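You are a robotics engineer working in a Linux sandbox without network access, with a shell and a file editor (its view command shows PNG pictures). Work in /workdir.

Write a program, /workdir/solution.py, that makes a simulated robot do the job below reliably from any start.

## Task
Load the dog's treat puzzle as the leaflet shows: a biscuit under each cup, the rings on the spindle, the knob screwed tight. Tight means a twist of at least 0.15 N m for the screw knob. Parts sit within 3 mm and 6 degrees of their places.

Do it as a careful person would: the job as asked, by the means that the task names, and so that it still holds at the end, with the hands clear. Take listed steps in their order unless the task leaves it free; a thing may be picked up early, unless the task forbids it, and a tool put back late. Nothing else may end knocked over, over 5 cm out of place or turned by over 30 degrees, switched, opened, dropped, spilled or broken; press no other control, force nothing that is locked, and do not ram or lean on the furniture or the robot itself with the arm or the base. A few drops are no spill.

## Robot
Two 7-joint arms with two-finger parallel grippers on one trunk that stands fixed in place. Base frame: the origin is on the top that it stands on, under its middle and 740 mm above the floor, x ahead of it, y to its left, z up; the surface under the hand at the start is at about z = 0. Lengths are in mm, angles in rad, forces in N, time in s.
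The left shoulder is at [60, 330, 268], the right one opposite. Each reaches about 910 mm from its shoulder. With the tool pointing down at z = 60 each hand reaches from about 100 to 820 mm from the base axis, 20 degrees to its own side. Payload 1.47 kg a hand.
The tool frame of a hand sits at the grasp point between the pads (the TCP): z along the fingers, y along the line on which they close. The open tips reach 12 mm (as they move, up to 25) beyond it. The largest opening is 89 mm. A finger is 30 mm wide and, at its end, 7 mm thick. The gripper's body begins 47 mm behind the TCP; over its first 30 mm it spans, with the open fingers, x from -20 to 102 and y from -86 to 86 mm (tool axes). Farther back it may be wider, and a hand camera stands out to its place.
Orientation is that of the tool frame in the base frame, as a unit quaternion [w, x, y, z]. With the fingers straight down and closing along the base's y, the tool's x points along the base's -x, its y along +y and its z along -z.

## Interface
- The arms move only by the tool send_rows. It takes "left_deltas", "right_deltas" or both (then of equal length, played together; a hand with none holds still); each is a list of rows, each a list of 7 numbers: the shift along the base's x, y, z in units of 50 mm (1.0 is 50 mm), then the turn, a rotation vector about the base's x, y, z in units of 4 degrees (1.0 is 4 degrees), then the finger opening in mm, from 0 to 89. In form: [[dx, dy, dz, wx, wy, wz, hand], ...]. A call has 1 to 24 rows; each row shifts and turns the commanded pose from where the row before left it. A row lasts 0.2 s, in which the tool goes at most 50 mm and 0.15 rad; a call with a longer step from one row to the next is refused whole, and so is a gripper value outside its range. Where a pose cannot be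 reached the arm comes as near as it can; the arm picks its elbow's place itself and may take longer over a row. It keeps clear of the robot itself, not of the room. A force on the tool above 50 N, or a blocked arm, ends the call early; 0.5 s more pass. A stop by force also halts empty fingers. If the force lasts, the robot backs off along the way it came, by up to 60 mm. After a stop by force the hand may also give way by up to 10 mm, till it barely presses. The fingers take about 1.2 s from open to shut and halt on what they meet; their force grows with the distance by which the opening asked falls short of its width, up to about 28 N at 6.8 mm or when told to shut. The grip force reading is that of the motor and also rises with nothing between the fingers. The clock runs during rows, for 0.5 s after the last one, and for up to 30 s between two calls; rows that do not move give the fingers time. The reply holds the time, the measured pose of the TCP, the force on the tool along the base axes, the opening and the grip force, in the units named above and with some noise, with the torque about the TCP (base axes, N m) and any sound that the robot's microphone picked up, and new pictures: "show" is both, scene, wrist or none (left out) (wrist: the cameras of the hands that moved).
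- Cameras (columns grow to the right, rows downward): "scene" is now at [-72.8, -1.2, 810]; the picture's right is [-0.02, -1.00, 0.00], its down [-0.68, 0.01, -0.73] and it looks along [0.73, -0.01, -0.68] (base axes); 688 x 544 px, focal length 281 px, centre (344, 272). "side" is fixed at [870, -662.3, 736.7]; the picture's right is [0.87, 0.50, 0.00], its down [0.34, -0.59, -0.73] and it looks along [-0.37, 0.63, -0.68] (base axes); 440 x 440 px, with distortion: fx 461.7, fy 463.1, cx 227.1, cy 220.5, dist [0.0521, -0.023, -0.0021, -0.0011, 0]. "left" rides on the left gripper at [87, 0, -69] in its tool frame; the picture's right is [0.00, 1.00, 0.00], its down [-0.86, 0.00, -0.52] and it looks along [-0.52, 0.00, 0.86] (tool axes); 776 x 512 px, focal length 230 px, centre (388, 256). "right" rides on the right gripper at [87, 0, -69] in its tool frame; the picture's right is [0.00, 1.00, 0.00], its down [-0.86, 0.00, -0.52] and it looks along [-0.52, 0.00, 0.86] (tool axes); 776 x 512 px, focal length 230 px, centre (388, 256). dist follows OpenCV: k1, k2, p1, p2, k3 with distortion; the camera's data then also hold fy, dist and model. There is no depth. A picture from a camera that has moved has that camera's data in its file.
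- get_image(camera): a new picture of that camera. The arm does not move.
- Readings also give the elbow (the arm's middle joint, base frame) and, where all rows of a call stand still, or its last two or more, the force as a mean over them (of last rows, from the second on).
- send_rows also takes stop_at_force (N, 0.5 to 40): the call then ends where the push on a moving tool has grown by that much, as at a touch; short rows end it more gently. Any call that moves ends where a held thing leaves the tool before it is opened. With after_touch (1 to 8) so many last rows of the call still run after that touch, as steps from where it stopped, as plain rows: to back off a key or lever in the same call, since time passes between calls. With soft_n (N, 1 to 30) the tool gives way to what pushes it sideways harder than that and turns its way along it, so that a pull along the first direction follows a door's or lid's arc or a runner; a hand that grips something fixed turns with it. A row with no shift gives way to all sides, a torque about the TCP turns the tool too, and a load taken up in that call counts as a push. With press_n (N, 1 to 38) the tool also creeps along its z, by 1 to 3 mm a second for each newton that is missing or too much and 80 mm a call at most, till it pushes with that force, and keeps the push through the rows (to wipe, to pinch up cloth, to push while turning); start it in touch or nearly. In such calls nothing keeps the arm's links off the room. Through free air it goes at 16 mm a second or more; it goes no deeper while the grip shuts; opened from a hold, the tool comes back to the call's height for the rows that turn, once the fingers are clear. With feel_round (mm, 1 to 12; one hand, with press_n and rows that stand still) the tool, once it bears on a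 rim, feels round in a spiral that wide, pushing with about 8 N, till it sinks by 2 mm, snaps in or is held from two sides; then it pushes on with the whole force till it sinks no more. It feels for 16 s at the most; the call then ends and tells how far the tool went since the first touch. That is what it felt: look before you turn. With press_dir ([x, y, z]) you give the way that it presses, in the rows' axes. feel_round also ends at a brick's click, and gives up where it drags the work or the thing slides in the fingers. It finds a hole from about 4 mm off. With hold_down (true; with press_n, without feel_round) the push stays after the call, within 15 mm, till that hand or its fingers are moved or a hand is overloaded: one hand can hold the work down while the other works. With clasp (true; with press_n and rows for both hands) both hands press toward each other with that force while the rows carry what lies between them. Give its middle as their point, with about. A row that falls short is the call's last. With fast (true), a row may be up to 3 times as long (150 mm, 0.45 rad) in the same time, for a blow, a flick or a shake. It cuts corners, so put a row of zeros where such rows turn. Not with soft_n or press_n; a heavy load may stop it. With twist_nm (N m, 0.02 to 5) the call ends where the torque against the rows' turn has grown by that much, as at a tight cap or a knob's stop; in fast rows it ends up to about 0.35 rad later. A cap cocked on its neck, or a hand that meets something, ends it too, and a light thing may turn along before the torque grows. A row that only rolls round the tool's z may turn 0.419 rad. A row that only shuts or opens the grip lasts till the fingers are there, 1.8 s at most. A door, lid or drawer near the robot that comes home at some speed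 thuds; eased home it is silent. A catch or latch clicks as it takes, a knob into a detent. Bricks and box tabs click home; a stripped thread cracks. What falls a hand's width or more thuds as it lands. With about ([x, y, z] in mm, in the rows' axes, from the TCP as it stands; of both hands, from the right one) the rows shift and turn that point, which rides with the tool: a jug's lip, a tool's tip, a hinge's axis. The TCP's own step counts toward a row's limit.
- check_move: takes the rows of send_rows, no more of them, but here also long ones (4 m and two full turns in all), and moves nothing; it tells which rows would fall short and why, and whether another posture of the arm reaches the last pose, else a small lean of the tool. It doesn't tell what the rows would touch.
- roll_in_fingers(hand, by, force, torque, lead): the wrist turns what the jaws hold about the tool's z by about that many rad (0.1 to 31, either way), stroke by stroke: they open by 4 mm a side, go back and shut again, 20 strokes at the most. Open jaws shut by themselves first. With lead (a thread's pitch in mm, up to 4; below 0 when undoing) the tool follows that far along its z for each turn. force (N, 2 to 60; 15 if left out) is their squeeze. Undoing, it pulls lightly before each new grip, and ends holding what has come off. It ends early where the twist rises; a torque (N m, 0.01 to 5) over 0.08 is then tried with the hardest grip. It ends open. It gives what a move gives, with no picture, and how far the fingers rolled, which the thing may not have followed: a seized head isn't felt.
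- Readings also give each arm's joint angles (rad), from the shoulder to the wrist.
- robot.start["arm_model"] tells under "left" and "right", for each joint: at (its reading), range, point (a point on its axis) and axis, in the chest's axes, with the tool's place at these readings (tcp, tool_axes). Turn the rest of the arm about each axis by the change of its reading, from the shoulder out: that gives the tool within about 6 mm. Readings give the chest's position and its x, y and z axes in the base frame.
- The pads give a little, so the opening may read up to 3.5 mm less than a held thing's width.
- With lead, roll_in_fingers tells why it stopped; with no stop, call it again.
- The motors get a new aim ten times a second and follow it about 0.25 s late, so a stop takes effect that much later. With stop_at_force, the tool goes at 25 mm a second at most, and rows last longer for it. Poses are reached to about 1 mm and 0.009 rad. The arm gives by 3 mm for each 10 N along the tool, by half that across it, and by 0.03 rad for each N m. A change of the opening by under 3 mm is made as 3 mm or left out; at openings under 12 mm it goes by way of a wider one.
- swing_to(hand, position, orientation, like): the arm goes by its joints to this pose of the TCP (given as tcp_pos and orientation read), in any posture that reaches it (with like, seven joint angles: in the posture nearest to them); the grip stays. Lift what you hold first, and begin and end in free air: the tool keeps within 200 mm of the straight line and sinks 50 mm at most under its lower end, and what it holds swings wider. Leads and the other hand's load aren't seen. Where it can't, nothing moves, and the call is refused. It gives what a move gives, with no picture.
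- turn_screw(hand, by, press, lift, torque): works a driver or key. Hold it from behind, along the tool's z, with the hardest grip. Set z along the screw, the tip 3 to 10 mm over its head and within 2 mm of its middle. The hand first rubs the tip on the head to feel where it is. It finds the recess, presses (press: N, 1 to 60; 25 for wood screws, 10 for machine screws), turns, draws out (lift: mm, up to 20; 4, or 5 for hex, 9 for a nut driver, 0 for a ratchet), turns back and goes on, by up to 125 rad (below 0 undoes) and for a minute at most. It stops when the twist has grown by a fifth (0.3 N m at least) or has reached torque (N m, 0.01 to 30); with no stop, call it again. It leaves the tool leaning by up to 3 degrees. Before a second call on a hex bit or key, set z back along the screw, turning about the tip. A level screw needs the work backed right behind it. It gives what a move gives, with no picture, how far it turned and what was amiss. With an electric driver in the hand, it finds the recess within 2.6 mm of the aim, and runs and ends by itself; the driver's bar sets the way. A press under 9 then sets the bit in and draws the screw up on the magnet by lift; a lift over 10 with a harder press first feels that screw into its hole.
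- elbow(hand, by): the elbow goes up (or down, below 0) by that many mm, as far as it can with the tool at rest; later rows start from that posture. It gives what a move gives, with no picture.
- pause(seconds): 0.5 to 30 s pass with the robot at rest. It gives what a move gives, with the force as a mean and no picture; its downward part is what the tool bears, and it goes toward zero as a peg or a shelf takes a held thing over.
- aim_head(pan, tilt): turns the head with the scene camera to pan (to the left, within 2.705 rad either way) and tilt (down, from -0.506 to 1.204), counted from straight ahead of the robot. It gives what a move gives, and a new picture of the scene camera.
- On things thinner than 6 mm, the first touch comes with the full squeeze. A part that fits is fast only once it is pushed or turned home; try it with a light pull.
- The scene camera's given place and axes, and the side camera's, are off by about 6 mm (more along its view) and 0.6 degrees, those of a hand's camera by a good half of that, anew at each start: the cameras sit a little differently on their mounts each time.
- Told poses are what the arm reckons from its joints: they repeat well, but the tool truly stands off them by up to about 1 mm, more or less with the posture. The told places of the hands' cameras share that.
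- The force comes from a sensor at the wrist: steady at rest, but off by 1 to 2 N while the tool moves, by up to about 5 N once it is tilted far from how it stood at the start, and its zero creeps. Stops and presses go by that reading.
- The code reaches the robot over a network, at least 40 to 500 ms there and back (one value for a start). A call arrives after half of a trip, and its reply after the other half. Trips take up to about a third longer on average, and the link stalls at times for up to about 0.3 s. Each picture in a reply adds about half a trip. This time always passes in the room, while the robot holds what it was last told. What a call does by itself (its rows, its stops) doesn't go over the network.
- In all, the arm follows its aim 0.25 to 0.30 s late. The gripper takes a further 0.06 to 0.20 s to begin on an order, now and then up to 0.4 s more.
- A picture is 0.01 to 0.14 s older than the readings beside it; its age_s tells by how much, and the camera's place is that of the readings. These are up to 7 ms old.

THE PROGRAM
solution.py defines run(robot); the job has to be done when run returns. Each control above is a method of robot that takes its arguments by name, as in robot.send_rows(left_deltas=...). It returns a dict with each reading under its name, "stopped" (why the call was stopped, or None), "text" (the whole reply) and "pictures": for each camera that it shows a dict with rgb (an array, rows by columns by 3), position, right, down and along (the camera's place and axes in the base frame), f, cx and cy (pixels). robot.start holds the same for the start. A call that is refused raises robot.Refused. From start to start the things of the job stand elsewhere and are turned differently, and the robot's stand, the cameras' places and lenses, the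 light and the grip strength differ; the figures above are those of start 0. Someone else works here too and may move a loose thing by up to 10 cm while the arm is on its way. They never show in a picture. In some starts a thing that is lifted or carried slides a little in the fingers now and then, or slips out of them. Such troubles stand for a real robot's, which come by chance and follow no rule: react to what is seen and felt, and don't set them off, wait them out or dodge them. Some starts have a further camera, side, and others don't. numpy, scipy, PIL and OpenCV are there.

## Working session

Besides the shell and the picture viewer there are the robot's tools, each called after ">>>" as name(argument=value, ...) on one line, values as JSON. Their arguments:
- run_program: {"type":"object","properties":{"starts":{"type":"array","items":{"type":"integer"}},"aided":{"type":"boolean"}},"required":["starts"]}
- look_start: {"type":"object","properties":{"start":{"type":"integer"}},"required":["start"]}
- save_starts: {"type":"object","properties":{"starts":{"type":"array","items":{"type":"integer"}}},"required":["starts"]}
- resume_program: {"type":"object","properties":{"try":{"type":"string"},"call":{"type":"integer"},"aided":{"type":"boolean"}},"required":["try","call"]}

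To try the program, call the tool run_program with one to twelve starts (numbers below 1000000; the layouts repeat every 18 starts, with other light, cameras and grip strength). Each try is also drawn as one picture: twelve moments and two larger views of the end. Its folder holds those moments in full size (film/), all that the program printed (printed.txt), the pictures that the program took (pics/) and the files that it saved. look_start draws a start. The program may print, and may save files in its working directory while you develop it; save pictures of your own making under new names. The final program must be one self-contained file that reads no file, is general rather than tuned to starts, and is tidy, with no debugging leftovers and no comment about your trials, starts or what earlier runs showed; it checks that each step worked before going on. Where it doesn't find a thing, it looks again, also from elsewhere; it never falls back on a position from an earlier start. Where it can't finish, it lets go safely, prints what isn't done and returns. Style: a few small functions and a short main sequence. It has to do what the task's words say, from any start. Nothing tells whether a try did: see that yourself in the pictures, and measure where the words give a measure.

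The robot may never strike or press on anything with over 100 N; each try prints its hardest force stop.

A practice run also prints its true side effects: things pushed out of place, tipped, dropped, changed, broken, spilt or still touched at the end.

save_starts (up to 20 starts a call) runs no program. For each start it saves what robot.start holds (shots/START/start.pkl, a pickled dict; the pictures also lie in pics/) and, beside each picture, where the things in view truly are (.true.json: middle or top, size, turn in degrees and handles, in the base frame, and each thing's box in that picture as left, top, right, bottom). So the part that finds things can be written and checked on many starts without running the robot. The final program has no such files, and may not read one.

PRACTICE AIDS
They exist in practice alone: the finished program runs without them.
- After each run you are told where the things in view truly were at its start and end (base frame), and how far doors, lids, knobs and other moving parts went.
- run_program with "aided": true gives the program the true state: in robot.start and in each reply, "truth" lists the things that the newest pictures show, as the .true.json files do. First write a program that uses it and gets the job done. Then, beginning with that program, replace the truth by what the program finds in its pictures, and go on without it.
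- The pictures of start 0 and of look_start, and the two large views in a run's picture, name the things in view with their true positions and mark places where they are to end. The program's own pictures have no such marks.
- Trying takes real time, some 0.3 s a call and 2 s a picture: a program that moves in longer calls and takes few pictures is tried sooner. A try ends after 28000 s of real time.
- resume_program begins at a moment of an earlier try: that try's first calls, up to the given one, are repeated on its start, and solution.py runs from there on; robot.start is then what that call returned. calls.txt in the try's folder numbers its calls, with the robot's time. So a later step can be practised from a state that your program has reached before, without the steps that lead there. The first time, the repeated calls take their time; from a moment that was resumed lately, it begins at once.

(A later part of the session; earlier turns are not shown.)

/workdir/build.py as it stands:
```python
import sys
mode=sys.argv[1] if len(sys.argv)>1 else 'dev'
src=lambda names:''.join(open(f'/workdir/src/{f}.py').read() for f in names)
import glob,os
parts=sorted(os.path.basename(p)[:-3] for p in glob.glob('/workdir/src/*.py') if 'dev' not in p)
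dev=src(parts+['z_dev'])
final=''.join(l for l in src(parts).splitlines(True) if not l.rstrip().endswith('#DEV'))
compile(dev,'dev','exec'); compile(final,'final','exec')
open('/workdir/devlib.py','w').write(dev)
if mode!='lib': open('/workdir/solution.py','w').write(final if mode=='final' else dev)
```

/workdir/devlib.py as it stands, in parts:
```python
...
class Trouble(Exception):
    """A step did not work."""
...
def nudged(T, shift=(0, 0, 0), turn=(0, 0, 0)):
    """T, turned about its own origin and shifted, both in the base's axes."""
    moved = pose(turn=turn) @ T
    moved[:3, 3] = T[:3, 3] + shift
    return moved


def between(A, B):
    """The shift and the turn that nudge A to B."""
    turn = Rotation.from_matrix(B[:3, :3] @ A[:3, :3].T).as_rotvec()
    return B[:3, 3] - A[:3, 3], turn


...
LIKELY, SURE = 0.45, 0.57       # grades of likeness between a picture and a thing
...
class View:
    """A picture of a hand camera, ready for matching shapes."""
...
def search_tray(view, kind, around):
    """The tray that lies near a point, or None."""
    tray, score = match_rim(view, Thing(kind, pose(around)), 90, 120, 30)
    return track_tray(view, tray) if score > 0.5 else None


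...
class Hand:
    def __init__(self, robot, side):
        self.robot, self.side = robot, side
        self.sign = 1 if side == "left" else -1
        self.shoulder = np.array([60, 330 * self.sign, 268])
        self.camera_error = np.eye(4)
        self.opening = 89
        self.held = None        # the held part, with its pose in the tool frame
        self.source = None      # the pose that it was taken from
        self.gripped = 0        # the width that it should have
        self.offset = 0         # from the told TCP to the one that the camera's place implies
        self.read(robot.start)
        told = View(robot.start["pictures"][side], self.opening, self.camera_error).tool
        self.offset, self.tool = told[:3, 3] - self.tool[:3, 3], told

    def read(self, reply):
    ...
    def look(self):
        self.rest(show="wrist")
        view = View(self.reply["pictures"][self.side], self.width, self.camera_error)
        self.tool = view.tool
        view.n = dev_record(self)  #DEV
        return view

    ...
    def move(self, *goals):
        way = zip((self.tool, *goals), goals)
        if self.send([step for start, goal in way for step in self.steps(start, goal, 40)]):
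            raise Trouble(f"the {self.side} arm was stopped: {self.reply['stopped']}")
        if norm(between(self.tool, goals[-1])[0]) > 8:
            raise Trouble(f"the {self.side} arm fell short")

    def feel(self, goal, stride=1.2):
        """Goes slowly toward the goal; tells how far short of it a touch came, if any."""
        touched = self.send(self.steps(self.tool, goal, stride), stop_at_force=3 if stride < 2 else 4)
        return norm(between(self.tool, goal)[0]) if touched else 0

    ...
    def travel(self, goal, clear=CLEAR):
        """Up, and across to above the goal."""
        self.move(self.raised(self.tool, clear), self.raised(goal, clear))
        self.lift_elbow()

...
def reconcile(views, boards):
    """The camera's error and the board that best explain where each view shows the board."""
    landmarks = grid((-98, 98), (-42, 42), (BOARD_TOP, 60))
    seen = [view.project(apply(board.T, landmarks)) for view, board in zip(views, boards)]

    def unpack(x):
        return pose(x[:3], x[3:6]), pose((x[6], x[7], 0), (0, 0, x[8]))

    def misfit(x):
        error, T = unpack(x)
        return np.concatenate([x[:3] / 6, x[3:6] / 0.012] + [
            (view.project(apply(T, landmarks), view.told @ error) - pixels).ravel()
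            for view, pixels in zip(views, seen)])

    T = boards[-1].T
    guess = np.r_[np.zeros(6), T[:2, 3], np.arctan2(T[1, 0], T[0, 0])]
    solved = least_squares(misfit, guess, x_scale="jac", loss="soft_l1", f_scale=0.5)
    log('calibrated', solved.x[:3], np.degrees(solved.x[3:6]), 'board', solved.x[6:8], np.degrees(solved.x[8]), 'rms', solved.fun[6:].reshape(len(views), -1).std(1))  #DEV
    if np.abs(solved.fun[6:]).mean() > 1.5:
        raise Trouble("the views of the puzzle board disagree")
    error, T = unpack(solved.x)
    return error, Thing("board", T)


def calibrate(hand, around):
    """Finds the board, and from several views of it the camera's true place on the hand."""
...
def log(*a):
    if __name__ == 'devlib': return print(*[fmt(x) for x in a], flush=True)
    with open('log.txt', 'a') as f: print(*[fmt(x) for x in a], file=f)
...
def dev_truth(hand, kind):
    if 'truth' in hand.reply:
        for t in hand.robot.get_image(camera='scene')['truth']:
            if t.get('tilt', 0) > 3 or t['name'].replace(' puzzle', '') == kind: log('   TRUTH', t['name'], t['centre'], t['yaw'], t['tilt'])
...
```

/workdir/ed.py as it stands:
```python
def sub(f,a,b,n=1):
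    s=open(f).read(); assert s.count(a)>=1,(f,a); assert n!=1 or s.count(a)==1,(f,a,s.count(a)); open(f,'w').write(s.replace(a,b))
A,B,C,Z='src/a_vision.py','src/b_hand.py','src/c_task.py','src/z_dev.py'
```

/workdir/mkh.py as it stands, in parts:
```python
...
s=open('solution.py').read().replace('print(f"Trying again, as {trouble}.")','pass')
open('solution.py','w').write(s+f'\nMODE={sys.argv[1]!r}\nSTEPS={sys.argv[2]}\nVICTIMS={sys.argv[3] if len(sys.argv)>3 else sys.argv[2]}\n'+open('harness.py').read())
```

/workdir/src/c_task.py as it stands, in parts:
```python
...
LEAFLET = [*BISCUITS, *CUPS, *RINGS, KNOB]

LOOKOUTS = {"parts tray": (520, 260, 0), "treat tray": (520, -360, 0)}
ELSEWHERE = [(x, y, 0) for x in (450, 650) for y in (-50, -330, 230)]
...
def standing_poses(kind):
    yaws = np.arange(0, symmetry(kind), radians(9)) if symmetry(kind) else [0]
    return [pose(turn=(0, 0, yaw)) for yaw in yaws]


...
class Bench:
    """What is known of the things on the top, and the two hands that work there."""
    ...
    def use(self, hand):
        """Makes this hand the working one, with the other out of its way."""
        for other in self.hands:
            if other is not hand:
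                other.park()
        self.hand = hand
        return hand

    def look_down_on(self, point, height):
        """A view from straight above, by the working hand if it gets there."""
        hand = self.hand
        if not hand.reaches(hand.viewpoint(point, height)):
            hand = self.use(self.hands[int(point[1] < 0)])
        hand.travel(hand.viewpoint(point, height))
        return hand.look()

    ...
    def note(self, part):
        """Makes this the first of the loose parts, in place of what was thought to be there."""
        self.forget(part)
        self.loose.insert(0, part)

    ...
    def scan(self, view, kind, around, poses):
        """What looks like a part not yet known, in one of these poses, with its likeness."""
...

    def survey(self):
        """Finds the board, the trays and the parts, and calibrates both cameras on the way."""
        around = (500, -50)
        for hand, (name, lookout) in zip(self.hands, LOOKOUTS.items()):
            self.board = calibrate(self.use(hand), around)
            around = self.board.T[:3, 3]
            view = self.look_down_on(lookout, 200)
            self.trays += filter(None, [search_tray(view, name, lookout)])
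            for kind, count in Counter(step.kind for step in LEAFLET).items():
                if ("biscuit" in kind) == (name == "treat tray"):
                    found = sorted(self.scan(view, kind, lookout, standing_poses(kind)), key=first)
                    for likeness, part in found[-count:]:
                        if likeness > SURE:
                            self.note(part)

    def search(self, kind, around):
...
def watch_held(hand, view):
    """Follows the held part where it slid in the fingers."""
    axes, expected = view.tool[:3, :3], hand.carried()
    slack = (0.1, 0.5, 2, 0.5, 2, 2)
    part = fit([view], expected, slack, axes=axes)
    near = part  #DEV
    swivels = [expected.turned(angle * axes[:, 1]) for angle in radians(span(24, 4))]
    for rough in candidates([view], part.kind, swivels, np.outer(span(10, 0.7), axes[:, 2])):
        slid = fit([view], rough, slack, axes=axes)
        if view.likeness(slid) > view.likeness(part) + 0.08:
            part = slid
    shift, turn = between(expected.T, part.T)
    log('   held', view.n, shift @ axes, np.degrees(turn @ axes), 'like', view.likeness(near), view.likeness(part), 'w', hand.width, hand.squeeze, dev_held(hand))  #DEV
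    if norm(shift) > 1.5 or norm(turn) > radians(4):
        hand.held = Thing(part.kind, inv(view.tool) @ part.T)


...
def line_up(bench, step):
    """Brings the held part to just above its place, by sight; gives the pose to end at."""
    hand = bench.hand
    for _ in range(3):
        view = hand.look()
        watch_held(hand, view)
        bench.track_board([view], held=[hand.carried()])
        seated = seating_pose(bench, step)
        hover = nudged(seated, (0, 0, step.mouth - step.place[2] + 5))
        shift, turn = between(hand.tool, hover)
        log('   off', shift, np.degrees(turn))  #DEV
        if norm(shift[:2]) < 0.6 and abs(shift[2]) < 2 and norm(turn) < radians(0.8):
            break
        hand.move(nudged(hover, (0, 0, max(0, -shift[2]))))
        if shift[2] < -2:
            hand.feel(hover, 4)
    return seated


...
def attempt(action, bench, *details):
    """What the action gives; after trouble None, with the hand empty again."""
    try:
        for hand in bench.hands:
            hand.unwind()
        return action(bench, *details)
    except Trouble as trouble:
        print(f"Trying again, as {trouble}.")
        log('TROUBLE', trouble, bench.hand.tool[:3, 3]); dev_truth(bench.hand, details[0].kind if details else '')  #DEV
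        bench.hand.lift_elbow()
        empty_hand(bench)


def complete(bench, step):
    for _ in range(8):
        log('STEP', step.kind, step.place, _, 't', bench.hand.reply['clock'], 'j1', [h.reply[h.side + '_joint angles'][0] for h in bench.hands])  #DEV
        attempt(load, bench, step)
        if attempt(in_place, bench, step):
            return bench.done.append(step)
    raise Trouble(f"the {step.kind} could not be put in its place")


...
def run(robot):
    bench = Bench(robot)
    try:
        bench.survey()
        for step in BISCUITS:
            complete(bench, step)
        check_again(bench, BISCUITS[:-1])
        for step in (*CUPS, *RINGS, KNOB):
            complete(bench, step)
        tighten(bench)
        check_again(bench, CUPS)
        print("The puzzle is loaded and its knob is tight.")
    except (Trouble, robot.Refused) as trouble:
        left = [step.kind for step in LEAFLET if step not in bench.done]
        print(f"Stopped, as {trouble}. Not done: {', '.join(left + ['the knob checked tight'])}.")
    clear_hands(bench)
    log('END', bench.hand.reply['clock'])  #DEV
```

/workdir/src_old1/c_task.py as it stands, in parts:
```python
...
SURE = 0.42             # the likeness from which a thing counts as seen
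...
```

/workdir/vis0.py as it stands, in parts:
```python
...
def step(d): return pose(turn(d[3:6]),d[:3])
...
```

```bash
cd /workdir; cat > t8.py <<'E'
import re,glob,sys,numpy as np,collections
L=collections.defaultdict(list)
for pat in sys.argv[1:]:
  for f in sorted(glob.glob(f'runs/{pat}/log.txt')):
    for l in open(f):
        if l.startswith('STEP'): kind=l[5:l.index(' (')]
        m=re.match(r'   held (v\d+) \[(.*?)\] \[(.*?)\] like (\S+) (\S+) w (\S+) (\S+) ?(?:TRUE \[(.*?)\] tilt (\d+))?',l)
        if not m: continue
        sh=np.array(m[2].split(),float); tu=np.array(m[3].split(),float)
        L[kind].append(float(m[5]))
        if np.linalg.norm(tu)>5 or np.linalg.norm(sh)>2.5: print(f[5:-8],kind,m[1],sh,tu,m[4],m[5],'w',m[6],'TRUE',m[8],m[9])
for k,v in L.items(): print(k,len(v),np.percentile(v,[0,2,10,50,90]).round(2))
E
python3 t8.py "016_*" "017_*" "023_*" | cut -c1-170
```

```text
017_start10 green cup v60 [3.33 0.07 4.5 ] [-0.27  6.89 -1.4 ] 0.47 0.68 w 19.60 TRUE 1.89 -0.88 3.74 7
017_start12 chew ring v81 [-0.01 -0.08  2.86] [-0.06 -0.16 -0.01] 0.87 0.87 w 47.50 TRUE -0.16 1.89 1.49 0
017_start16 marrow biscuit v38 [-0.01  0.21 -2.53] [0.11 0.01 0.  ] 0.35 0.35 w 19.80 TRUE -1.66 -0.95 -1.50 1
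017_start16 chew ring v101 [-1.22 -0.18 -0.93] [ -0.09 -11.59  -0.23] 0.42 0.63 w 49.80 TRUE -0.55 2.37 -2.08 10
017_start22 red cup v42 [-0.02  0.16 -2.78] [ 0.04 -1.12  0.01] 0.66 0.66 w 19.50 TRUE 1.31 -0.74 -1.23 1
017_start35 red cup v43 [ 0.03 -0.04  4.04] [-0.13  0.1   0.01] 0.45 0.45 w 20.10 TRUE 1.41 -0.48 0.44 0
017_start35 blue cup v64 [-4.51 -0.01 -4.68] [ -0.08 -13.72   0.3 ] 0.61 0.75 w 19.80 TRUE -2.82 0.49 -1.94 0
017_start6 chew ring v90 [-2.01 -0.24 -1.15] [ -0.37 -19.8   -1.03] 0.34 0.66 w 48.80 TRUE -0.12 1.18 -2.48 19
023_start21 red cup v51 [-1.67 -0.13 -3.64] [-0.19 -2.74 -0.13] 0.38 0.54 w 20.00 TRUE -2.25 1.18 0.21 0
023_start21 green cup v71 [-1.69  0.05 -3.98] [-0.03 -2.41 -0.52] 0.42 0.56 w 19.70 TRUE -2.04 1.51 -0.34 1
023_start21 green cup v85 [-1.69  0.19 -3.62] [-0.1  -2.03 -0.37] 0.48 0.57 w 19.70 TRUE -2.21 1.40 -0.48 1
023_start21 blue cup v96 [ 0.01 -0.07  2.79] [ 0.16 -0.23  0.53] 0.32 0.32 w 20.00 TRUE -4.81 1.42 -0.30 0
023_start21 blue cup v97 [-1.68 -0.08 -7.08] [-0.2  -2.49  0.11] 0.31 0.55 w 20.00 TRUE -4.82 1.35 -3.10 0
023_start21 chew ring v116 [ 1.62 -0.07 -2.52] [ 0.19 15.39 -0.57] 0.23 0.62 w 48.40 TRUE -1.69 0.87 0.09 14
023_start21 chew ring v118 [  2.16  -0.   -12.22] [-0.07 23.27  0.24] 0.05 0.23 w 48.40 TRUE -5.61 1.08 -1.76 42
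023_start21 chew ring v119 [-1.78  0.15 -7.53] [-1.000e-02 -2.037e+01 -5.700e-01] 0.00 0.24 w 48.40 TRUE -8.12 1.73 8.93 32
023_start21 chew ring v138 [ 2.03  0.04 -0.6 ] [ 0.87 21.74 -2.61] 0.37 0.53 w 49.60 TRUE -2.31 1.82 2.19 21
023_start21 chew ring v150 [-0.01 -0.04 -3.7 ] [ 0.01  0.84 -0.  ] 0.20 0.41 w 48.70 TRUE -2.45 1.90 -0.83 0
023_start21 chew ring v153 [ 2.42  0.03 -0.97] [ 0.81 26.69 -2.36] 0.29 0.60 w 49.30 TRUE -1.90 0.77 1.39 26
023_start21 chew ring v169 [-0.01 -0.13 -3.52] [ 0.02  0.63 -0.  ] 0.19 0.43 w 48.70 TRUE -1.99 1.11 -0.61 1
023_start21 chew ring v172 [ 1.65 -0.04  0.77] [ 0.04 15.92 -0.11] 0.21 0.29 w 49.90 TRUE -4.32 1.23 1.89 39
023_start21 chew ring v173 [ 2.19 -0.08 -3.51] [ 0.18 22.42 -0.63] 0.28 0.51 w 49.90 TRUE -4.52 1.25 1.56 23
023_start21 screw knob v195 [-0.03  0.26 -3.57] [-0.07 -1.8  -0.03] 0.53 0.53 w 36.00 TRUE -2.54 1.44 0.55 0
023_start21 screw knob v210 [-0.03 -0.16 -4.04] [-0.01 -1.81 -0.  ] 0.52 0.52 w 34.80 TRUE -2.15 1.65 -0.69 0
023_start21 screw knob v226 [-0.03  0.09 -4.14] [ 0.08 -1.84  0.04] 0.54 0.54 w 34.80 TRUE -2.39 1.26 -1.17 0
023_start21 screw knob v242 [-0.02 -0.07 -3.85] [ 0.05 -1.49  0.02] 0.52 0.52 w 34.80 TRUE -2.09 1.38 -0.72 1
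023_start21 screw knob v256 [-5.71  0.21  5.05] [ -0.04 -23.78  -0.11] 0.27 0.40 w 34.80 TRUE -1.97 0.74 -0.94 0
023_start27 blue cup v69 [-0.01  0.15  1.72] [-0.09 -1.05 -5.3 ] 0.64 0.64 w 19.60 TRUE -1.84 1.31 3.51 0
marrow biscuit 308 [0.28 0.3  0.34 0.42 0.52]
red cup 68 [0.45 0.46 0.51 0.6  0.66]
yellow cup 65 [0.44 0.45 0.61 0.69 0.74]
green cup 73 [0.41 0.46 0.55 0.64 0.69]
blue cup 74 [0.32 0.47 0.57 0.63 0.69]
ring biscuit 130 [0.36 0.39 0.46 0.55 0.64]
chew ring 174 [0.   0.25 0.49 0.7  0.84]
screw knob 93 [0.39 0.4  0.52 0.57 0.62]
```

```bash
cd /workdir; grep -h calibrated runs/01[3-9]*/log.txt runs/02*/log.txt | sed 's/.*rms \[//; s/\]//' | tr ' ' '\n' | sort -n | tail -12 | tr '\n' ' '; grep -h "^calib " runs/01[3-9]*/log.txt runs/02*/log.txt | awk '{print $NF}' | sort -n | head -5 | tr '\n' ' '
python3 - <<'E'
from ed import *
sub(B,'''        self.offset = 0         # from the told TCP to the one that the camera's place implies
        self.read(robot.start)
        told = View(robot.start["pictures"][side], self.opening, self.camera_error).tool
        self.offset, self.tool = told[:3, 3] - self.tool[:3, 3], told
''','''        self.offset = 0         # from the told TCP to the one that the last picture implies
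        self.read(robot.start)
''')
sub(B,'''        self.tool = view.tool
        view.n''','''        self.offset += between(self.tool, view.tool)[0]
        self.tool = view.tool
        view.n''')
sub(B,'''    if np.abs(solved.fun[6:]).mean() > 1.5:
        raise Trouble("the views of the puzzle board disagree")
''','''    if solved.fun[6:].reshape(len(views), -1).std(1).max() > 0.6:
        raise Trouble("the puzzle board has moved between the views")
''')
sub(C,'''    def survey(self):
        """Finds the board, the trays and the parts, and calibrates both cameras on the way."""
        around = (500, -50)
        for hand, (name, lookout) in zip(self.hands, LOOKOUTS.items()):
            self.board = calibrate(self.use(hand), around)
            around = self.board.T[:3, 3]
            view = self.look_down_on(lookout, 200)
            self.trays += filter(None, [search_tray(view, name, lookout)])
            for kind, count in Counter(step.kind for step in LEAFLET).items():
                if ("biscuit" in kind) == (name == "treat tray"):
                    found = sorted(self.scan(view, kind, lookout, standing_poses(kind)), key=first)
                    for likeness, part in found[-count:]:
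                        if likeness > SURE:
                            self.note(part)
''','''    def find_board(self, around):
        """Looks for the board near a point, and calibrates the working hand's camera on it."""
        self.board = calibrate(self.hand, around)
        return self.board

    def take_stock(self, tray):
        """Notes a tray, and those of its parts that are plain to see."""
        lookout = LOOKOUTS[tray]
        view = self.look_down_on(lookout, 200)
        self.trays += filter(None, [search_tray(view, tray, lookout)])
        for kind, count in Counter(step.kind for step in LEAFLET).items():
            if ("biscuit" in kind) == (tray == "treat tray"):
                found = sorted(self.scan(view, kind, lookout, standing_poses(kind)), key=first)
                for likeness, part in found[-count:]:
                    if likeness > SURE:
                        self.note(part)
''')
sub(C,'''def complete(bench, step):''','''def survey(bench):
    """Finds the board, the trays and the parts, and calibrates both cameras on the way."""
    for hand, tray in zip(bench.hands, LOOKOUTS):
        bench.use(hand)
        likely = bench.board.middle if bench.board else BOARD_LOOKOUTS[0]
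        if not any(attempt(Bench.find_board, bench, around) for around in (likely, *BOARD_LOOKOUTS)):
            raise Trouble("the puzzle board was not found")
        bench.take_stock(tray)


def complete(bench, step):''')
sub(C,"        bench.survey()\n","        survey(bench)\n")
sub(C,'''LOOKOUTS = {"parts''','''BOARD_LOOKOUTS = [(500, -50, 0), (500, 80, 0), (500, -180, 0)]
LOOKOUTS = {"parts''')
sub(C,"if view.likeness(slid) > view.likeness(part) + 0.08:","if view.likeness(slid) > max(view.likeness(part) + 0.08, LIKELY):")
sub(C,'''        hand.move(nudged(hover, (0, 0, max(0, -shift[2]))))
        if shift[2] < -2:
            hand.feel(hover, 4)
''','''        if norm(shift[:2]) > 15:
            hand.travel(hover)
        else:
            hand.move(nudged(hover, (0, 0, max(0, -shift[2]))))
        if hand.tool[2, 3] > hover[2, 3] + 2:
            hand.feel(hover, 4)
''')
sub(C,"dev_truth(bench.hand, details[0].kind if details else '')","dev_truth(bench.hand, getattr(details[0], 'kind', '') if details else '')")
sub('harness.py','    bench.survey()','    survey(bench)')
E
python3 build.py; sed -n '/^def line_up/,/^def insert/p' src/c_task.py
```

```text
0.27 0.28 0.28 0.28 0.28 0.41 0.42 1.13 1.20 1.46 4.93 25.87 None 0.44) 0.61 0.67 0.68 def line_up(bench, step):
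    """Brings the held part to just above its place, by sight; gives the pose to end at."""
    hand = bench.hand
    for _ in range(3):
        view = hand.look()
        watch_held(hand, view)
        bench.track_board([view], held=[hand.carried()])
        seated = seating_pose(bench, step)
        hover = nudged(seated, (0, 0, step.mouth - step.place[2] + 5))
        shift, turn = between(hand.tool, hover)
        log('   off', shift, np.degrees(turn))  #DEV
        if norm(shift[:2]) < 0.6 and abs(shift[2]) < 2 and norm(turn) < radians(0.8):
            break
        if norm(shift[:2]) > 15:
            hand.travel(hover)
        else:
            hand.move(nudged(hover, (0, 0, max(0, -shift[2]))))
        if hand.tool[2, 3] > hover[2, 3] + 2:
            hand.feel(hover, 4)
    return seated


def insert(bench, step):
```

```bash
cd /workdir && ls && wc -l src/*.py solution.py && cat src/a_vision.py
```

```text
brief.sh
build.py
colstat.py
devlib.py
dv.py
ed.py
geo.pkl
geo.py
geofit.py
geofit2.py
harness.py
leaf.py
lib0.py
mkh.py
mont.py
pics
rect.py
runs
shots
slides.py
sol_017.py
sol_023.py
solution.py
src
src_old1
src_old2
start0
summ.py
t1.py
t2.py
t3.py
t4.py
t5.py
t6.py
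t7.py
t8.py
t_a.py
t_board.py
t_like.py
t_marrow.py
t_plan.py
t_show.py
t_tray.py
t_tray2.py
view
vis0.py
   493 src/a_vision.py
   232 src/b_hand.py
   652 src/c_task.py
    33 src/z_dev.py
  1410 solution.py
  2820 total
"""Loads the dog's treat puzzle in the order of its leaflet.

Every part is found by fitting its shape to the pictures of the hand cameras,
set down under force control, and looked at again before the next step begins.
Poses are 4 x 4 matrices in the base frame; lengths are in mm, angles in rad.
"""
from collections import Counter, namedtuple
from contextlib import suppress
from dataclasses import dataclass
from functools import lru_cache
from operator import itemgetter

import cv2
import numpy as np
from numpy import pi, radians
from numpy.linalg import inv, norm
from scipy.optimize import least_squares
from scipy.spatial.transform import Rotation


class Trouble(Exception):
    """A step did not work."""


first = itemgetter(0)


# ---------------------------------------------------------------- poses

def pose(shift=(0, 0, 0), turn=(0, 0, 0)):
    T = np.eye(4)
    T[:3, :3] = Rotation.from_rotvec(turn).as_matrix()
    T[:3, 3] = shift
    return T


def nudged(T, shift=(0, 0, 0), turn=(0, 0, 0)):
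    """T, turned about its own origin and shifted, both in the base's axes."""
    moved = pose(turn=turn) @ T
    moved[:3, 3] = T[:3, 3] + shift
    return moved


def between(A, B):
    """The shift and the turn that nudge A to B."""
    turn = Rotation.from_matrix(B[:3, :3] @ A[:3, :3].T).as_rotvec()
    return B[:3, 3] - A[:3, 3], turn


def apply(T, points):
    return np.asarray(points) @ T[:3, :3].T + T[:3, 3]


def tilt(T):
    return np.arccos(np.clip(T[2, 2], -1, 1))


def upright(T):
    """T, turned the shortest way till its z points up."""
    return nudged(T, turn=unit(np.cross(T[:3, 2], (0, 0, 1))) * tilt(T))


def unit(v):
    return v / (norm(v, axis=-1, keepdims=True) + 1e-9)


def wrap(angle, period=2 * pi):
    return (angle + period / 2) % period - period / 2


def grid(*axes):
    return np.stack(np.meshgrid(*axes), -1).reshape(-1, len(axes)).astype(float)


def span(half, step):
    return np.arange(-half, half + step / 2, step)


# ---------------------------------------------------------------- the puzzle

# An upright prism or cone, round if it has no sides. r0 and r1 are its inner
# radius at the foot and at the top; its bore widens upward by flare. A square
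# one becomes an oblong by long, which is added to both its ends along x.
Solid = namedtuple("Solid", "colour z0 z1 r0 r1 bore flare sides phase x y long",
                   defaults=(0, 0, 0, 0, 0, 0, 0))
Seat = namedtuple("Seat", "sides phase x y")
# width: between the jaws; hold: the height of the finger tips on the part.
# A treat is soft, and the same either way up.
Kind = namedtuple("Kind", "shape height width hold treat", defaults=(0, 0, False))

BOARD_TOP, SPINDLE_FOOT, SPINDLE_TOP = 20.6, 26.5, 91.1
SEATS = {"red": Seat(0, 0, -98, 42), "yellow": Seat(4, 0, 98, 42),
         "green": Seat(6, pi / 6, -98, -42), "blue": Seat(5, -pi / 2, 98, -42)}


def seat_shape(colour):
    seat = SEATS[colour]
    return (Solid(colour, BOARD_TOP, BOARD_TOP + 8, 24.25, 24.25, 20.2, 1.7, *seat),
            Solid(colour, BOARD_TOP, BOARD_TOP + 5, 14.6, 14.6, 11.6, 1.0, 0, 0, seat.x, seat.y))


def cup_shape(colour):
    return (Solid(colour, 0, 27.9, 19.4, 19.4, 0, 0, *SEATS[colour][:2]),
            Solid(colour, 27.9, 47.9, 7.3, 8.8))


KINDS = {
    "board": Kind(sum(map(seat_shape, SEATS), ()) + (
        Solid(None, BOARD_TOP, SPINDLE_FOOT, 17.8, 17.8),
        Solid(None, SPINDLE_FOOT, SPINDLE_TOP, 6, 6)), SPINDLE_TOP),
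    "parts tray": Kind((Solid(None, 13, 13.5, 84.6, 84.6, 82, sides=4, long=55),), 14),
    "treat tray": Kind((Solid(None, 13, 13.5, 84.6, 84.6, 82, sides=4, long=35),), 14),
    "marrow biscuit": Kind((Solid("tan", 0.8, 18.8, 10, 10), Solid(None, 18.8, 19.6, 9, 8.6),
                            Solid("brown", 19.6, 19.8, 5.4, 5.4)), 20, 20, 10.5, True),
    "ring biscuit": Kind((Solid("brown", 0.2, 11.5, 21, 21, 8.6),), 12, 42, 2, True),
    "chew ring": Kind((Solid("purple", 0, 11.9, 24.55, 24.55, 6.6),), 12, 49.2, 2, True),
    "screw knob": Kind((Solid("orange", 0, 17.2, 17.6, 17.8),
                        Solid("orange", 17.2, 23.9, 16, 15)), 28, 36, 3),
    **{f"{colour} cup": Kind(cup_shape(colour), 48, 20, 31) for colour in SEATS},
}

# The range of hue, in degrees, and the least saturation of each colour.
COLOURS = {"red": (-14, 12, 0.4), "brown": (12, 29, 0.33), "orange": (14, 37, 0.5),
           "tan": (12, 41, 0.27), "yellow": (35, 62, 0.58), "green": (95, 148, 0.36),
           "blue": (205, 236, 0.38), "purple": (244, 290, 0.27)}


@dataclass(eq=False)
class Thing:
    kind: str
    T: np.ndarray

    @property
    def shape(self):
        return KINDS[self.kind].shape

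    @property
    def middle(self):
        return apply(self.T, (0, 0, KINDS[self.kind].height / 2))

    @property
    def lies(self):
        return tilt(self.T) > radians(40)

    @property
    def points(self):
        return apply(self.T, np.vstack([points for points, _ in rims(self.shape)]))

    @property
    def foot(self):
        """The point under the middle that is level with the lowest one."""
        return np.r_[self.middle[:2], self.points[:, 2].min()]

    def turned(self, turn):
        """The pose after a turn about the middle."""
        return pose(self.middle, turn) @ pose(-self.middle) @ self.T

    def flipped(self):
        """The thing end for end, with its body where it was."""
        return Thing(self.kind, self.T @ pose((0, 0, self.shape[0].z1), (0, pi, 0)))


def contains(solid, points, margin=0.1):
    x, y = points[..., 0] - solid.x, points[..., 1] - solid.y
    r = np.hypot(x, y)
    if solid.sides:
        r *= np.cos(wrap(np.arctan2(y, x) - solid.phase, 2 * pi / solid.sides))
    z = points[..., 2]
    up = (z - solid.z0) / (solid.z1 - solid.z0)
    inner = solid.bore + solid.flare * up + margin if solid.bore else -1
    return ((z > solid.z0 + margin) & (z < solid.z1 - margin)
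            & (r > inner) & (r < solid.r0 + (solid.r1 - solid.r0) * up - margin))


def level(angles):
    return np.stack([np.cos(angles), np.sin(angles), np.zeros_like(angles)], -1)


def rim(solid, radius, z, pitch):
    """Points along one level edge of a solid, and the edge's direction there."""
    if solid.sides:
        half = pi / solid.sides
        count = max(1, int(2 * radius * np.tan(half) / pitch))
        angles = solid.phase + np.repeat(np.arange(solid.sides), count) * 2 * half
        along = np.tile(np.linspace(-1, 1, count + 2)[1:-1], solid.sides) * np.tan(half)
    else:
        angles = np.linspace(0, 2 * pi, max(6, int(2 * pi * radius / pitch)), endpoint=False)
        along = 0 * angles
    ways = level(angles + pi / 2)
    points = (level(angles) + along[:, None] * ways) * (radius + solid.long, radius, 0)
    return points + (solid.x, solid.y, z), ways


@lru_cache(None)
def rims(shape):
    found = []
    for s in shape:
        circles = [(s.r0, s.z0), (s.r1, s.z1), (s.bore, s.z0), (s.bore + s.flare, s.z1)]
        found += [rim(s, r, z, 6 if s.long else 2) for r, z in circles if r]
    return found


def flanks(solid, eye):
    """Points along a solid's upright edges, or along its outline as seen from eye."""
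    axis = np.array([solid.x, solid.y, 0])
    if solid.sides:
        half = pi / solid.sides
        outs = level(solid.phase + (2 * np.arange(solid.sides) + 1) * half) / np.cos(half)
    else:
        x, y, z = eye - axis
        radius = solid.r0 + (solid.r1 - solid.r0) * (z - solid.z0) / (solid.z1 - solid.z0)
        spread = np.arccos(np.clip(radius / (np.hypot(x, y) + 1e-9), -1, 1))
        outs = level(np.arctan2(y, x) + np.array([spread, -spread]))
    up = np.linspace(0, 1, int((solid.z1 - solid.z0) / 2) + 2)[1:-1, None]
    for out in outs:
        foot = axis + solid.r0 * out + (0, 0, solid.z0)
        rise = (solid.r1 - solid.r0) * out + (0, 0, solid.z1 - solid.z0)
        yield foot + up * rise, np.ones_like(up) * unit(rise)


def edges(shape, eye):
    found = rims(shape) + [edge for solid in shape for edge in flanks(solid, eye)]
    return np.vstack([p for p, _ in found]), np.vstack([w for _, w in found])


@lru_cache(None)
def flesh(shape):
    """Points well inside the shape, by the colour that they show."""
    points = {}
    for s in shape:
        if s.colour:
            radius = (s.r0 + s.bore + s.flare / 2) / 2 if s.bore else 0.6 * s.r0
            ups = (0.2, 0.8) if s.z1 - s.z0 > 15 else (0.6,)
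            for up in ups:
                points.setdefault(s.colour, []).append(
                    rim(s, radius, s.z0 + up * (s.z1 - s.z0), 14)[0])
    return {colour: np.vstack(p) for colour, p in points.items()}


# ---------------------------------------------------------------- the gripper

MOUNT = pose((86.6, 0, -68.6), (0, -0.5436, 0)) @ pose(turn=(0, 0, pi / 2))


def tip(opening):
    """How far the finger tips reach beyond the TCP: they swing on 55 mm links."""
    return np.sqrt(55 ** 2 - (opening / 2 - 9) ** 2) - 30


def finger_boxes(opening):
    """Low and high corners, in the tool frame, of boxes round the fingers."""
    end, y = tip(opening), opening / 2
    boxes = [((-19, -y - 30, -60), (19, y + 30, end - 37))]
    for thick, back in ((7, 0), (14, 14)):
        boxes += [((-15, y, end - 37), (15, y + thick, end - back)),
                  ((-15, -y - thick, end - 37), (15, -y, end - back))]
    return np.array(boxes, float)


# ---------------------------------------------------------------- seeing

LIKELY, SURE = 0.45, 0.57       # grades of likeness between a picture and a thing


def lookup(image, pixels):
    """The image's values at an array of pixels; zero outside of it."""
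    flat = pixels.reshape(-1, 2).astype(np.float32)
    rows = np.resize(flat, (len(flat) // 4096 + 1, min(4096, len(flat) + 1), 2))
    values = cv2.remap(image, rows, None, cv2.INTER_LINEAR)
    channels = image.shape[2:]
    return values.reshape(-1, *channels)[:len(flat)].reshape(*pixels.shape[:-1], *channels)


def colour_maps(rgb):
    hsv = cv2.cvtColor(cv2.GaussianBlur(rgb.astype(np.float32) / 255, (0, 0), 1), cv2.COLOR_RGB2HSV)
    maps = {}
    for colour, (low, high, least) in COLOURS.items():
        off = np.abs(wrap(hsv[..., 0] - (low + high) / 2, 360)) - (high - low) / 2
        match = np.clip(0.5 - off / 4, 0, 1) * np.clip(0.5 + (hsv[..., 1] - least) / 0.12, 0, 1)
        maps[colour] = cv2.GaussianBlur(match.astype(np.float32), (0, 0), 1)
    return maps


def gradients(rgb):
    """Colour slopes in linear light, where blur does not move an edge."""
    light = cv2.GaussianBlur((rgb.astype(np.float32) / 255) ** 2.2, (0, 0), 0.6)
    around = cv2.GaussianBlur(light.mean(2), (0, 0), 6)[..., None] + 0.01
    gain = 0.2 / around ** 0.6
    return cv2.Scharr(light, -1, 1, 0) * gain, cv2.Scharr(light, -1, 0, 1) * gain


class View:
    """A picture of a hand camera, ready for matching shapes."""

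    def __init__(self, picture, opening, camera_error):
        self.told = pose(picture["position"])
        axes = np.array([picture["right"], picture["down"], picture["along"]]).T
        self.told[:3, :3] = Rotation.from_matrix(axes).as_matrix()
        self.camera = self.told @ camera_error
        self.tool = self.told @ inv(MOUNT)
        self.opening = opening
        self.f = picture["f"]
        self.centre = np.array([picture["cx"], picture["cy"]]) - 0.5
        self.colours = colour_maps(picture["rgb"])
        self.grey = picture["rgb"].mean(2).astype(np.float32) + 1
        self.gx, self.gy = gradients(picture["rgb"])
        self.ridges = [self.ridge_map(k * pi / 8) for k in range(8)]

    def ridge_map(self, angle):
        """Where there is an edge across this direction, give or take a pixel."""
        along, across = (self.gx * np.float32(np.cos(a)) + self.gy * np.float32(np.sin(a))
                         for a in (angle, angle + pi / 2))
        strength = np.clip(norm(along, axis=2) - 0.7 * norm(across, axis=2), 0, 1)
        return cv2.GaussianBlur(cv2.dilate(strength, np.ones((3, 3))), (0, 0), 1)

    def project(self, points, camera=None):
        seen = apply(inv(self.camera if camera is None else camera), points)
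        return self.f * seen[..., :2] / np.maximum(seen[..., 2:], 1) + self.centre

    def sees(self, points, things=()):
        """Which points lie in the picture, hidden by neither the hand nor the things."""
        eye = self.camera[:3, 3]
        pixels = self.project(points)
        clear = ((pixels > 4) & (pixels < self.centre * (2, 1.58) - 4)).all(1)
        start, end = apply(inv(self.tool), eye), apply(inv(self.tool), points)
        for low, high in finger_boxes(self.opening):
            a, b = ((corner - start) / (end - start + 1e-9) for corner in (low - 0.8, high + 0.8))
            clear &= np.minimum(a, b).max(1) > np.minimum(np.maximum(a, b).min(1), 1)
        for thing in things:
            local = apply(inv(thing.T), points)
            rays = unit(apply(inv(thing.T), eye) - local)
            for s in thing.shape:
                size = np.hypot(1.25 * max(s.r0, s.r1), (s.z1 - s.z0) / 2)
                gap = (s.x, s.y, (s.z0 + s.z1) / 2) - local
                ahead = (gap * rays).sum(1)
                near = np.flatnonzero(clear & (norm(gap - ahead[:, None] * rays, axis=1) < size))
                steps = np.maximum(ahead[near, None] - size, 0.5) + np.arange(0, 2 * size, 0.9)
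                marched = local[near, None] + steps[..., None] * rays[near, None]
                clear[near[contains(s, marched).any(1)]] = False
        return clear

    def outline(self, thing, others=()):
        """The thing's visible edge points, and the edges' normals in the picture."""
        points, ways = edges(thing.shape, apply(inv(thing.T), self.camera[:3, 3]))
        ahead, points = apply(thing.T, points + 0.1 * ways), apply(thing.T, points)
        shown = self.sees(points, [thing, *others])
        ways = unit(self.project(ahead[shown]) - self.project(points[shown]))
        return points[shown], ways[:, ::-1] * (-1, 1)

    def nearest_edges(self, pixels, normals, reach):
        """How far along each normal the picture's edge lies, and its strength."""
        steps = span(reach + 0.5, 0.5)
        slope = 0
        for aside in (-1, 0, 1):
            line = pixels + aside * normals[:, ::-1] * (1, -1)
            line = line[:, None] + steps[:, None] * normals[:, None]
            slope = slope + (lookup(self.gx, line) * normals[:, None, :1]
                             + lookup(self.gy, line) * normals[:, None, 1:]) / 3
        slope = norm(slope, axis=2)
        before, here, after = slope[:, :-2], slope[:, 1:-1], slope[:, 2:]
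        peaks = ((here >= before) & (here > after)) * here * np.exp(-(steps[1:-1] / reach) ** 2)
        best = np.arange(len(pixels)), peaks.argmax(1)
        bend = np.minimum(before[best] - 2 * here[best] + after[best], -1e-6)
        offsets = steps[1:-1][best[1]] + np.clip((before[best] - after[best]) / bend / 4, -0.5, 0.5)
        return offsets, np.minimum(here[best], 1) * (peaks[best] > 0)

    def colour_match(self, thing, shifts, others=None):
        """The share of the thing that shows its colour, for each shift of it."""
        shares = []
        for colour, points in flesh(thing.shape[:1] if thing.lies else thing.shape).items():
            points = apply(thing.T, points)
            if others is not None:
                points = points[self.sees(points, others)]
            if len(points):
                shares.append(lookup(self.colours[colour], self.project(points + shifts[:, None])).mean(1))
        if not shares:
            return np.zeros(len(shifts))
        return np.mean(shares, 0) if thing.kind == "board" else np.min(shares, 0)

    def edge_match(self, thing, shifts, others=()):
        """The share of the thing's edges that the picture shows, for each shift of it."""
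        points, normals = self.outline(thing, others)
        bins = np.round(np.arctan2(normals[:, 1], normals[:, 0]) * 8 / pi).astype(int) % 8
        pixels = self.project(points + shifts[:, None])
        total = sum(lookup(self.ridges[k], pixels[:, bins == k]).sum(1) for k in range(8))
        return total / (len(points) + 10)

    def sharpness(self, points, normals):
        """The share of these edge points that the picture shows right where they are."""
        offsets, strength = self.nearest_edges(self.project(points), normals, 2)
        shown = np.minimum(2 * strength, 1) * np.exp(-(offsets / 1.2) ** 2)
        return shown.sum() / (len(points) + 10)

    def likeness(self, thing, others=()):
        """From 0 to 1: how well the picture bears out the thing at its exact pose."""
        colour = self.colour_match(thing, np.zeros((1, 3)), others)[0]
        return self.sharpness(*self.outline(thing, others)) * min(1, colour / 0.7)

    def shows_through(self, thing, behind):
        """How well the picture shows those edges behind the thing that it should hide."""
        points, normals = self.outline(behind)
        hidden = ~self.sees(points, [thing])
        return self.sharpness(points[hidden], normals[hidden])


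def fit(views, thing, slack, others=(), axes=np.eye(3), reaches=(4, 3, 3, 2, 2, 2, 1.5, 1.5, 1.5)):
    """The thing, moved so that its edges lie on those of the pictures.

    slack is how far it may well be from its pose: three shifts and three turns
    in degrees, along the given axes.
    """
    basis = np.kron(np.eye(2), axes)
    prior = basis @ np.diag(1 / np.r_[slack[:3], radians(slack[3:])] ** 2) @ basis.T
    fitted = Thing(thing.kind, thing.T)
    for reach in reaches:
        normal, pull = prior.copy(), prior @ np.concatenate(between(fitted.T, thing.T))
        for view in views:
            points, normals = view.outline(fitted, others)
            pixels = view.project(points)
            offsets, strength = view.nearest_edges(pixels, normals, reach)
            slopes = np.stack([((view.project(points + 0.01 * e) - pixels) * normals).sum(1) * 100
                               for e in np.eye(3)], 1)
            slopes = np.hstack([slopes, np.cross(points - fitted.T[:3, 3], slopes)])
            weights = (strength / (1 + (offsets / (0.45 * reach)) ** 2)) ** 2
            normal += slopes.T @ (slopes * weights[:, None])
            pull += slopes.T @ (offsets * weights)
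        change = 1.3 * np.linalg.solve(normal, pull)
        fitted.T = nudged(fitted.T, change[:3], change[3:])
    return fitted


def grade(views, part, others):
    """The part's likeness in these views. It counts against it if the board shows through."""
    board = next(thing for thing in others if thing.kind == "board")
    through = np.mean([view.shows_through(part, board) for view in views])
    likeness = np.mean([view.likeness(part, others) for view in views])
    return likeness * np.clip((0.56 - through) / 0.15, 0, 1)


def candidates(views, kind, poses, shifts, others=(), count=1):
    """The best matches of a kind among all these poses, each under all these shifts."""
    colours = [np.min([view.colour_match(Thing(kind, T), shifts) for view in views], 0) for T in poses]
    least = max(0.1, 0.6 * np.max(colours))
    scored = []
    for T, colour in zip(poses, colours):
        likely = np.flatnonzero(colour > least)
        patches = np.round(shifts[likely] / 50)
        for patch in np.unique(patches, axis=0):
            among = likely[(patches == patch).all(1)]
            middle = shifts[among].mean(0)
            score = colour[among] * sum(view.edge_match(
                Thing(kind, nudged(T, middle)), shifts[among] - middle, others) for view in views)
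            scored.append((score.max(), Thing(kind, nudged(T, shifts[among[score.argmax()]]))))
    best = []
    for _, thing in sorted(scored, key=first, reverse=True):
        if len(best) < count and all(norm(thing.middle - b.middle) > 18 for b in best):
            best.append(thing)
    return best


def search_board(view, around, heights=(0,)):
    """The best guess, if there is any, at the board's pose near a point."""
    turns = [pose((*around[:2], 0), (0, 0, yaw)) for yaw in np.arange(0, 2 * pi, radians(4))]
    for rough in candidates([view], "board", turns, grid(span(200, 5), span(200, 5), [0])):
        turns = [nudged(rough.T, turn=(0, 0, yaw)) for yaw in radians(span(3, 1))]
        yield from candidates([view], "board", turns, grid(span(6, 1), span(6, 1), heights))


def match_rim(view, tray, turn, shift, steps):
    """The tray, moved within these bounds onto the bright line of its rim, and how well it fits."""
    wall = tray.shape[0]
    crest = rim(wall, (wall.r0 + wall.bore) / 2, wall.z1, 10)[0]
    lines = cv2.GaussianBlur(view.grey, (0, 0), 0.7) / cv2.GaussianBlur(view.grey, (0, 0), 2) - 1
    lines = cv2.dilate(np.clip(lines / 0.08, 0, 1), np.ones((1 + 2 * int(shift / steps / 2),) * 2))
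    poses = [nudged(tray.T, turn=(0, 0, yaw)) for yaw in radians(span(turn, min(2, turn / 6)))]
    shifts = grid(span(shift, shift / steps), span(shift, shift / steps), [0])
    scores = np.array([lookup(lines, view.project(apply(T, crest) + shifts[:, None])).mean(1)
                       - 0.02 * norm(shifts, axis=1) / shift for T in poses])
    best = np.unravel_index(scores.argmax(), scores.shape)
    return Thing(tray.kind, nudged(poses[best[0]], shifts[best[1]])), scores[best]


def track_tray(view, tray):
    """The tray with its pose made exact, if the picture shows enough of it."""
    moved, score = match_rim(view, tray, 3, 7, 10)
    log('   tray', view.n, tray.kind, moved.T[:3, 3], np.degrees(between(tray.T, moved.T)[1][2]), score)  #DEV
    return moved if score > 0.4 else tray


def search_tray(view, kind, around):
    """The tray that lies near a point, or None."""
    tray, score = match_rim(view, Thing(kind, pose(around)), 90, 120, 30)
    return track_tray(view, tray) if score > 0.5 else None
```

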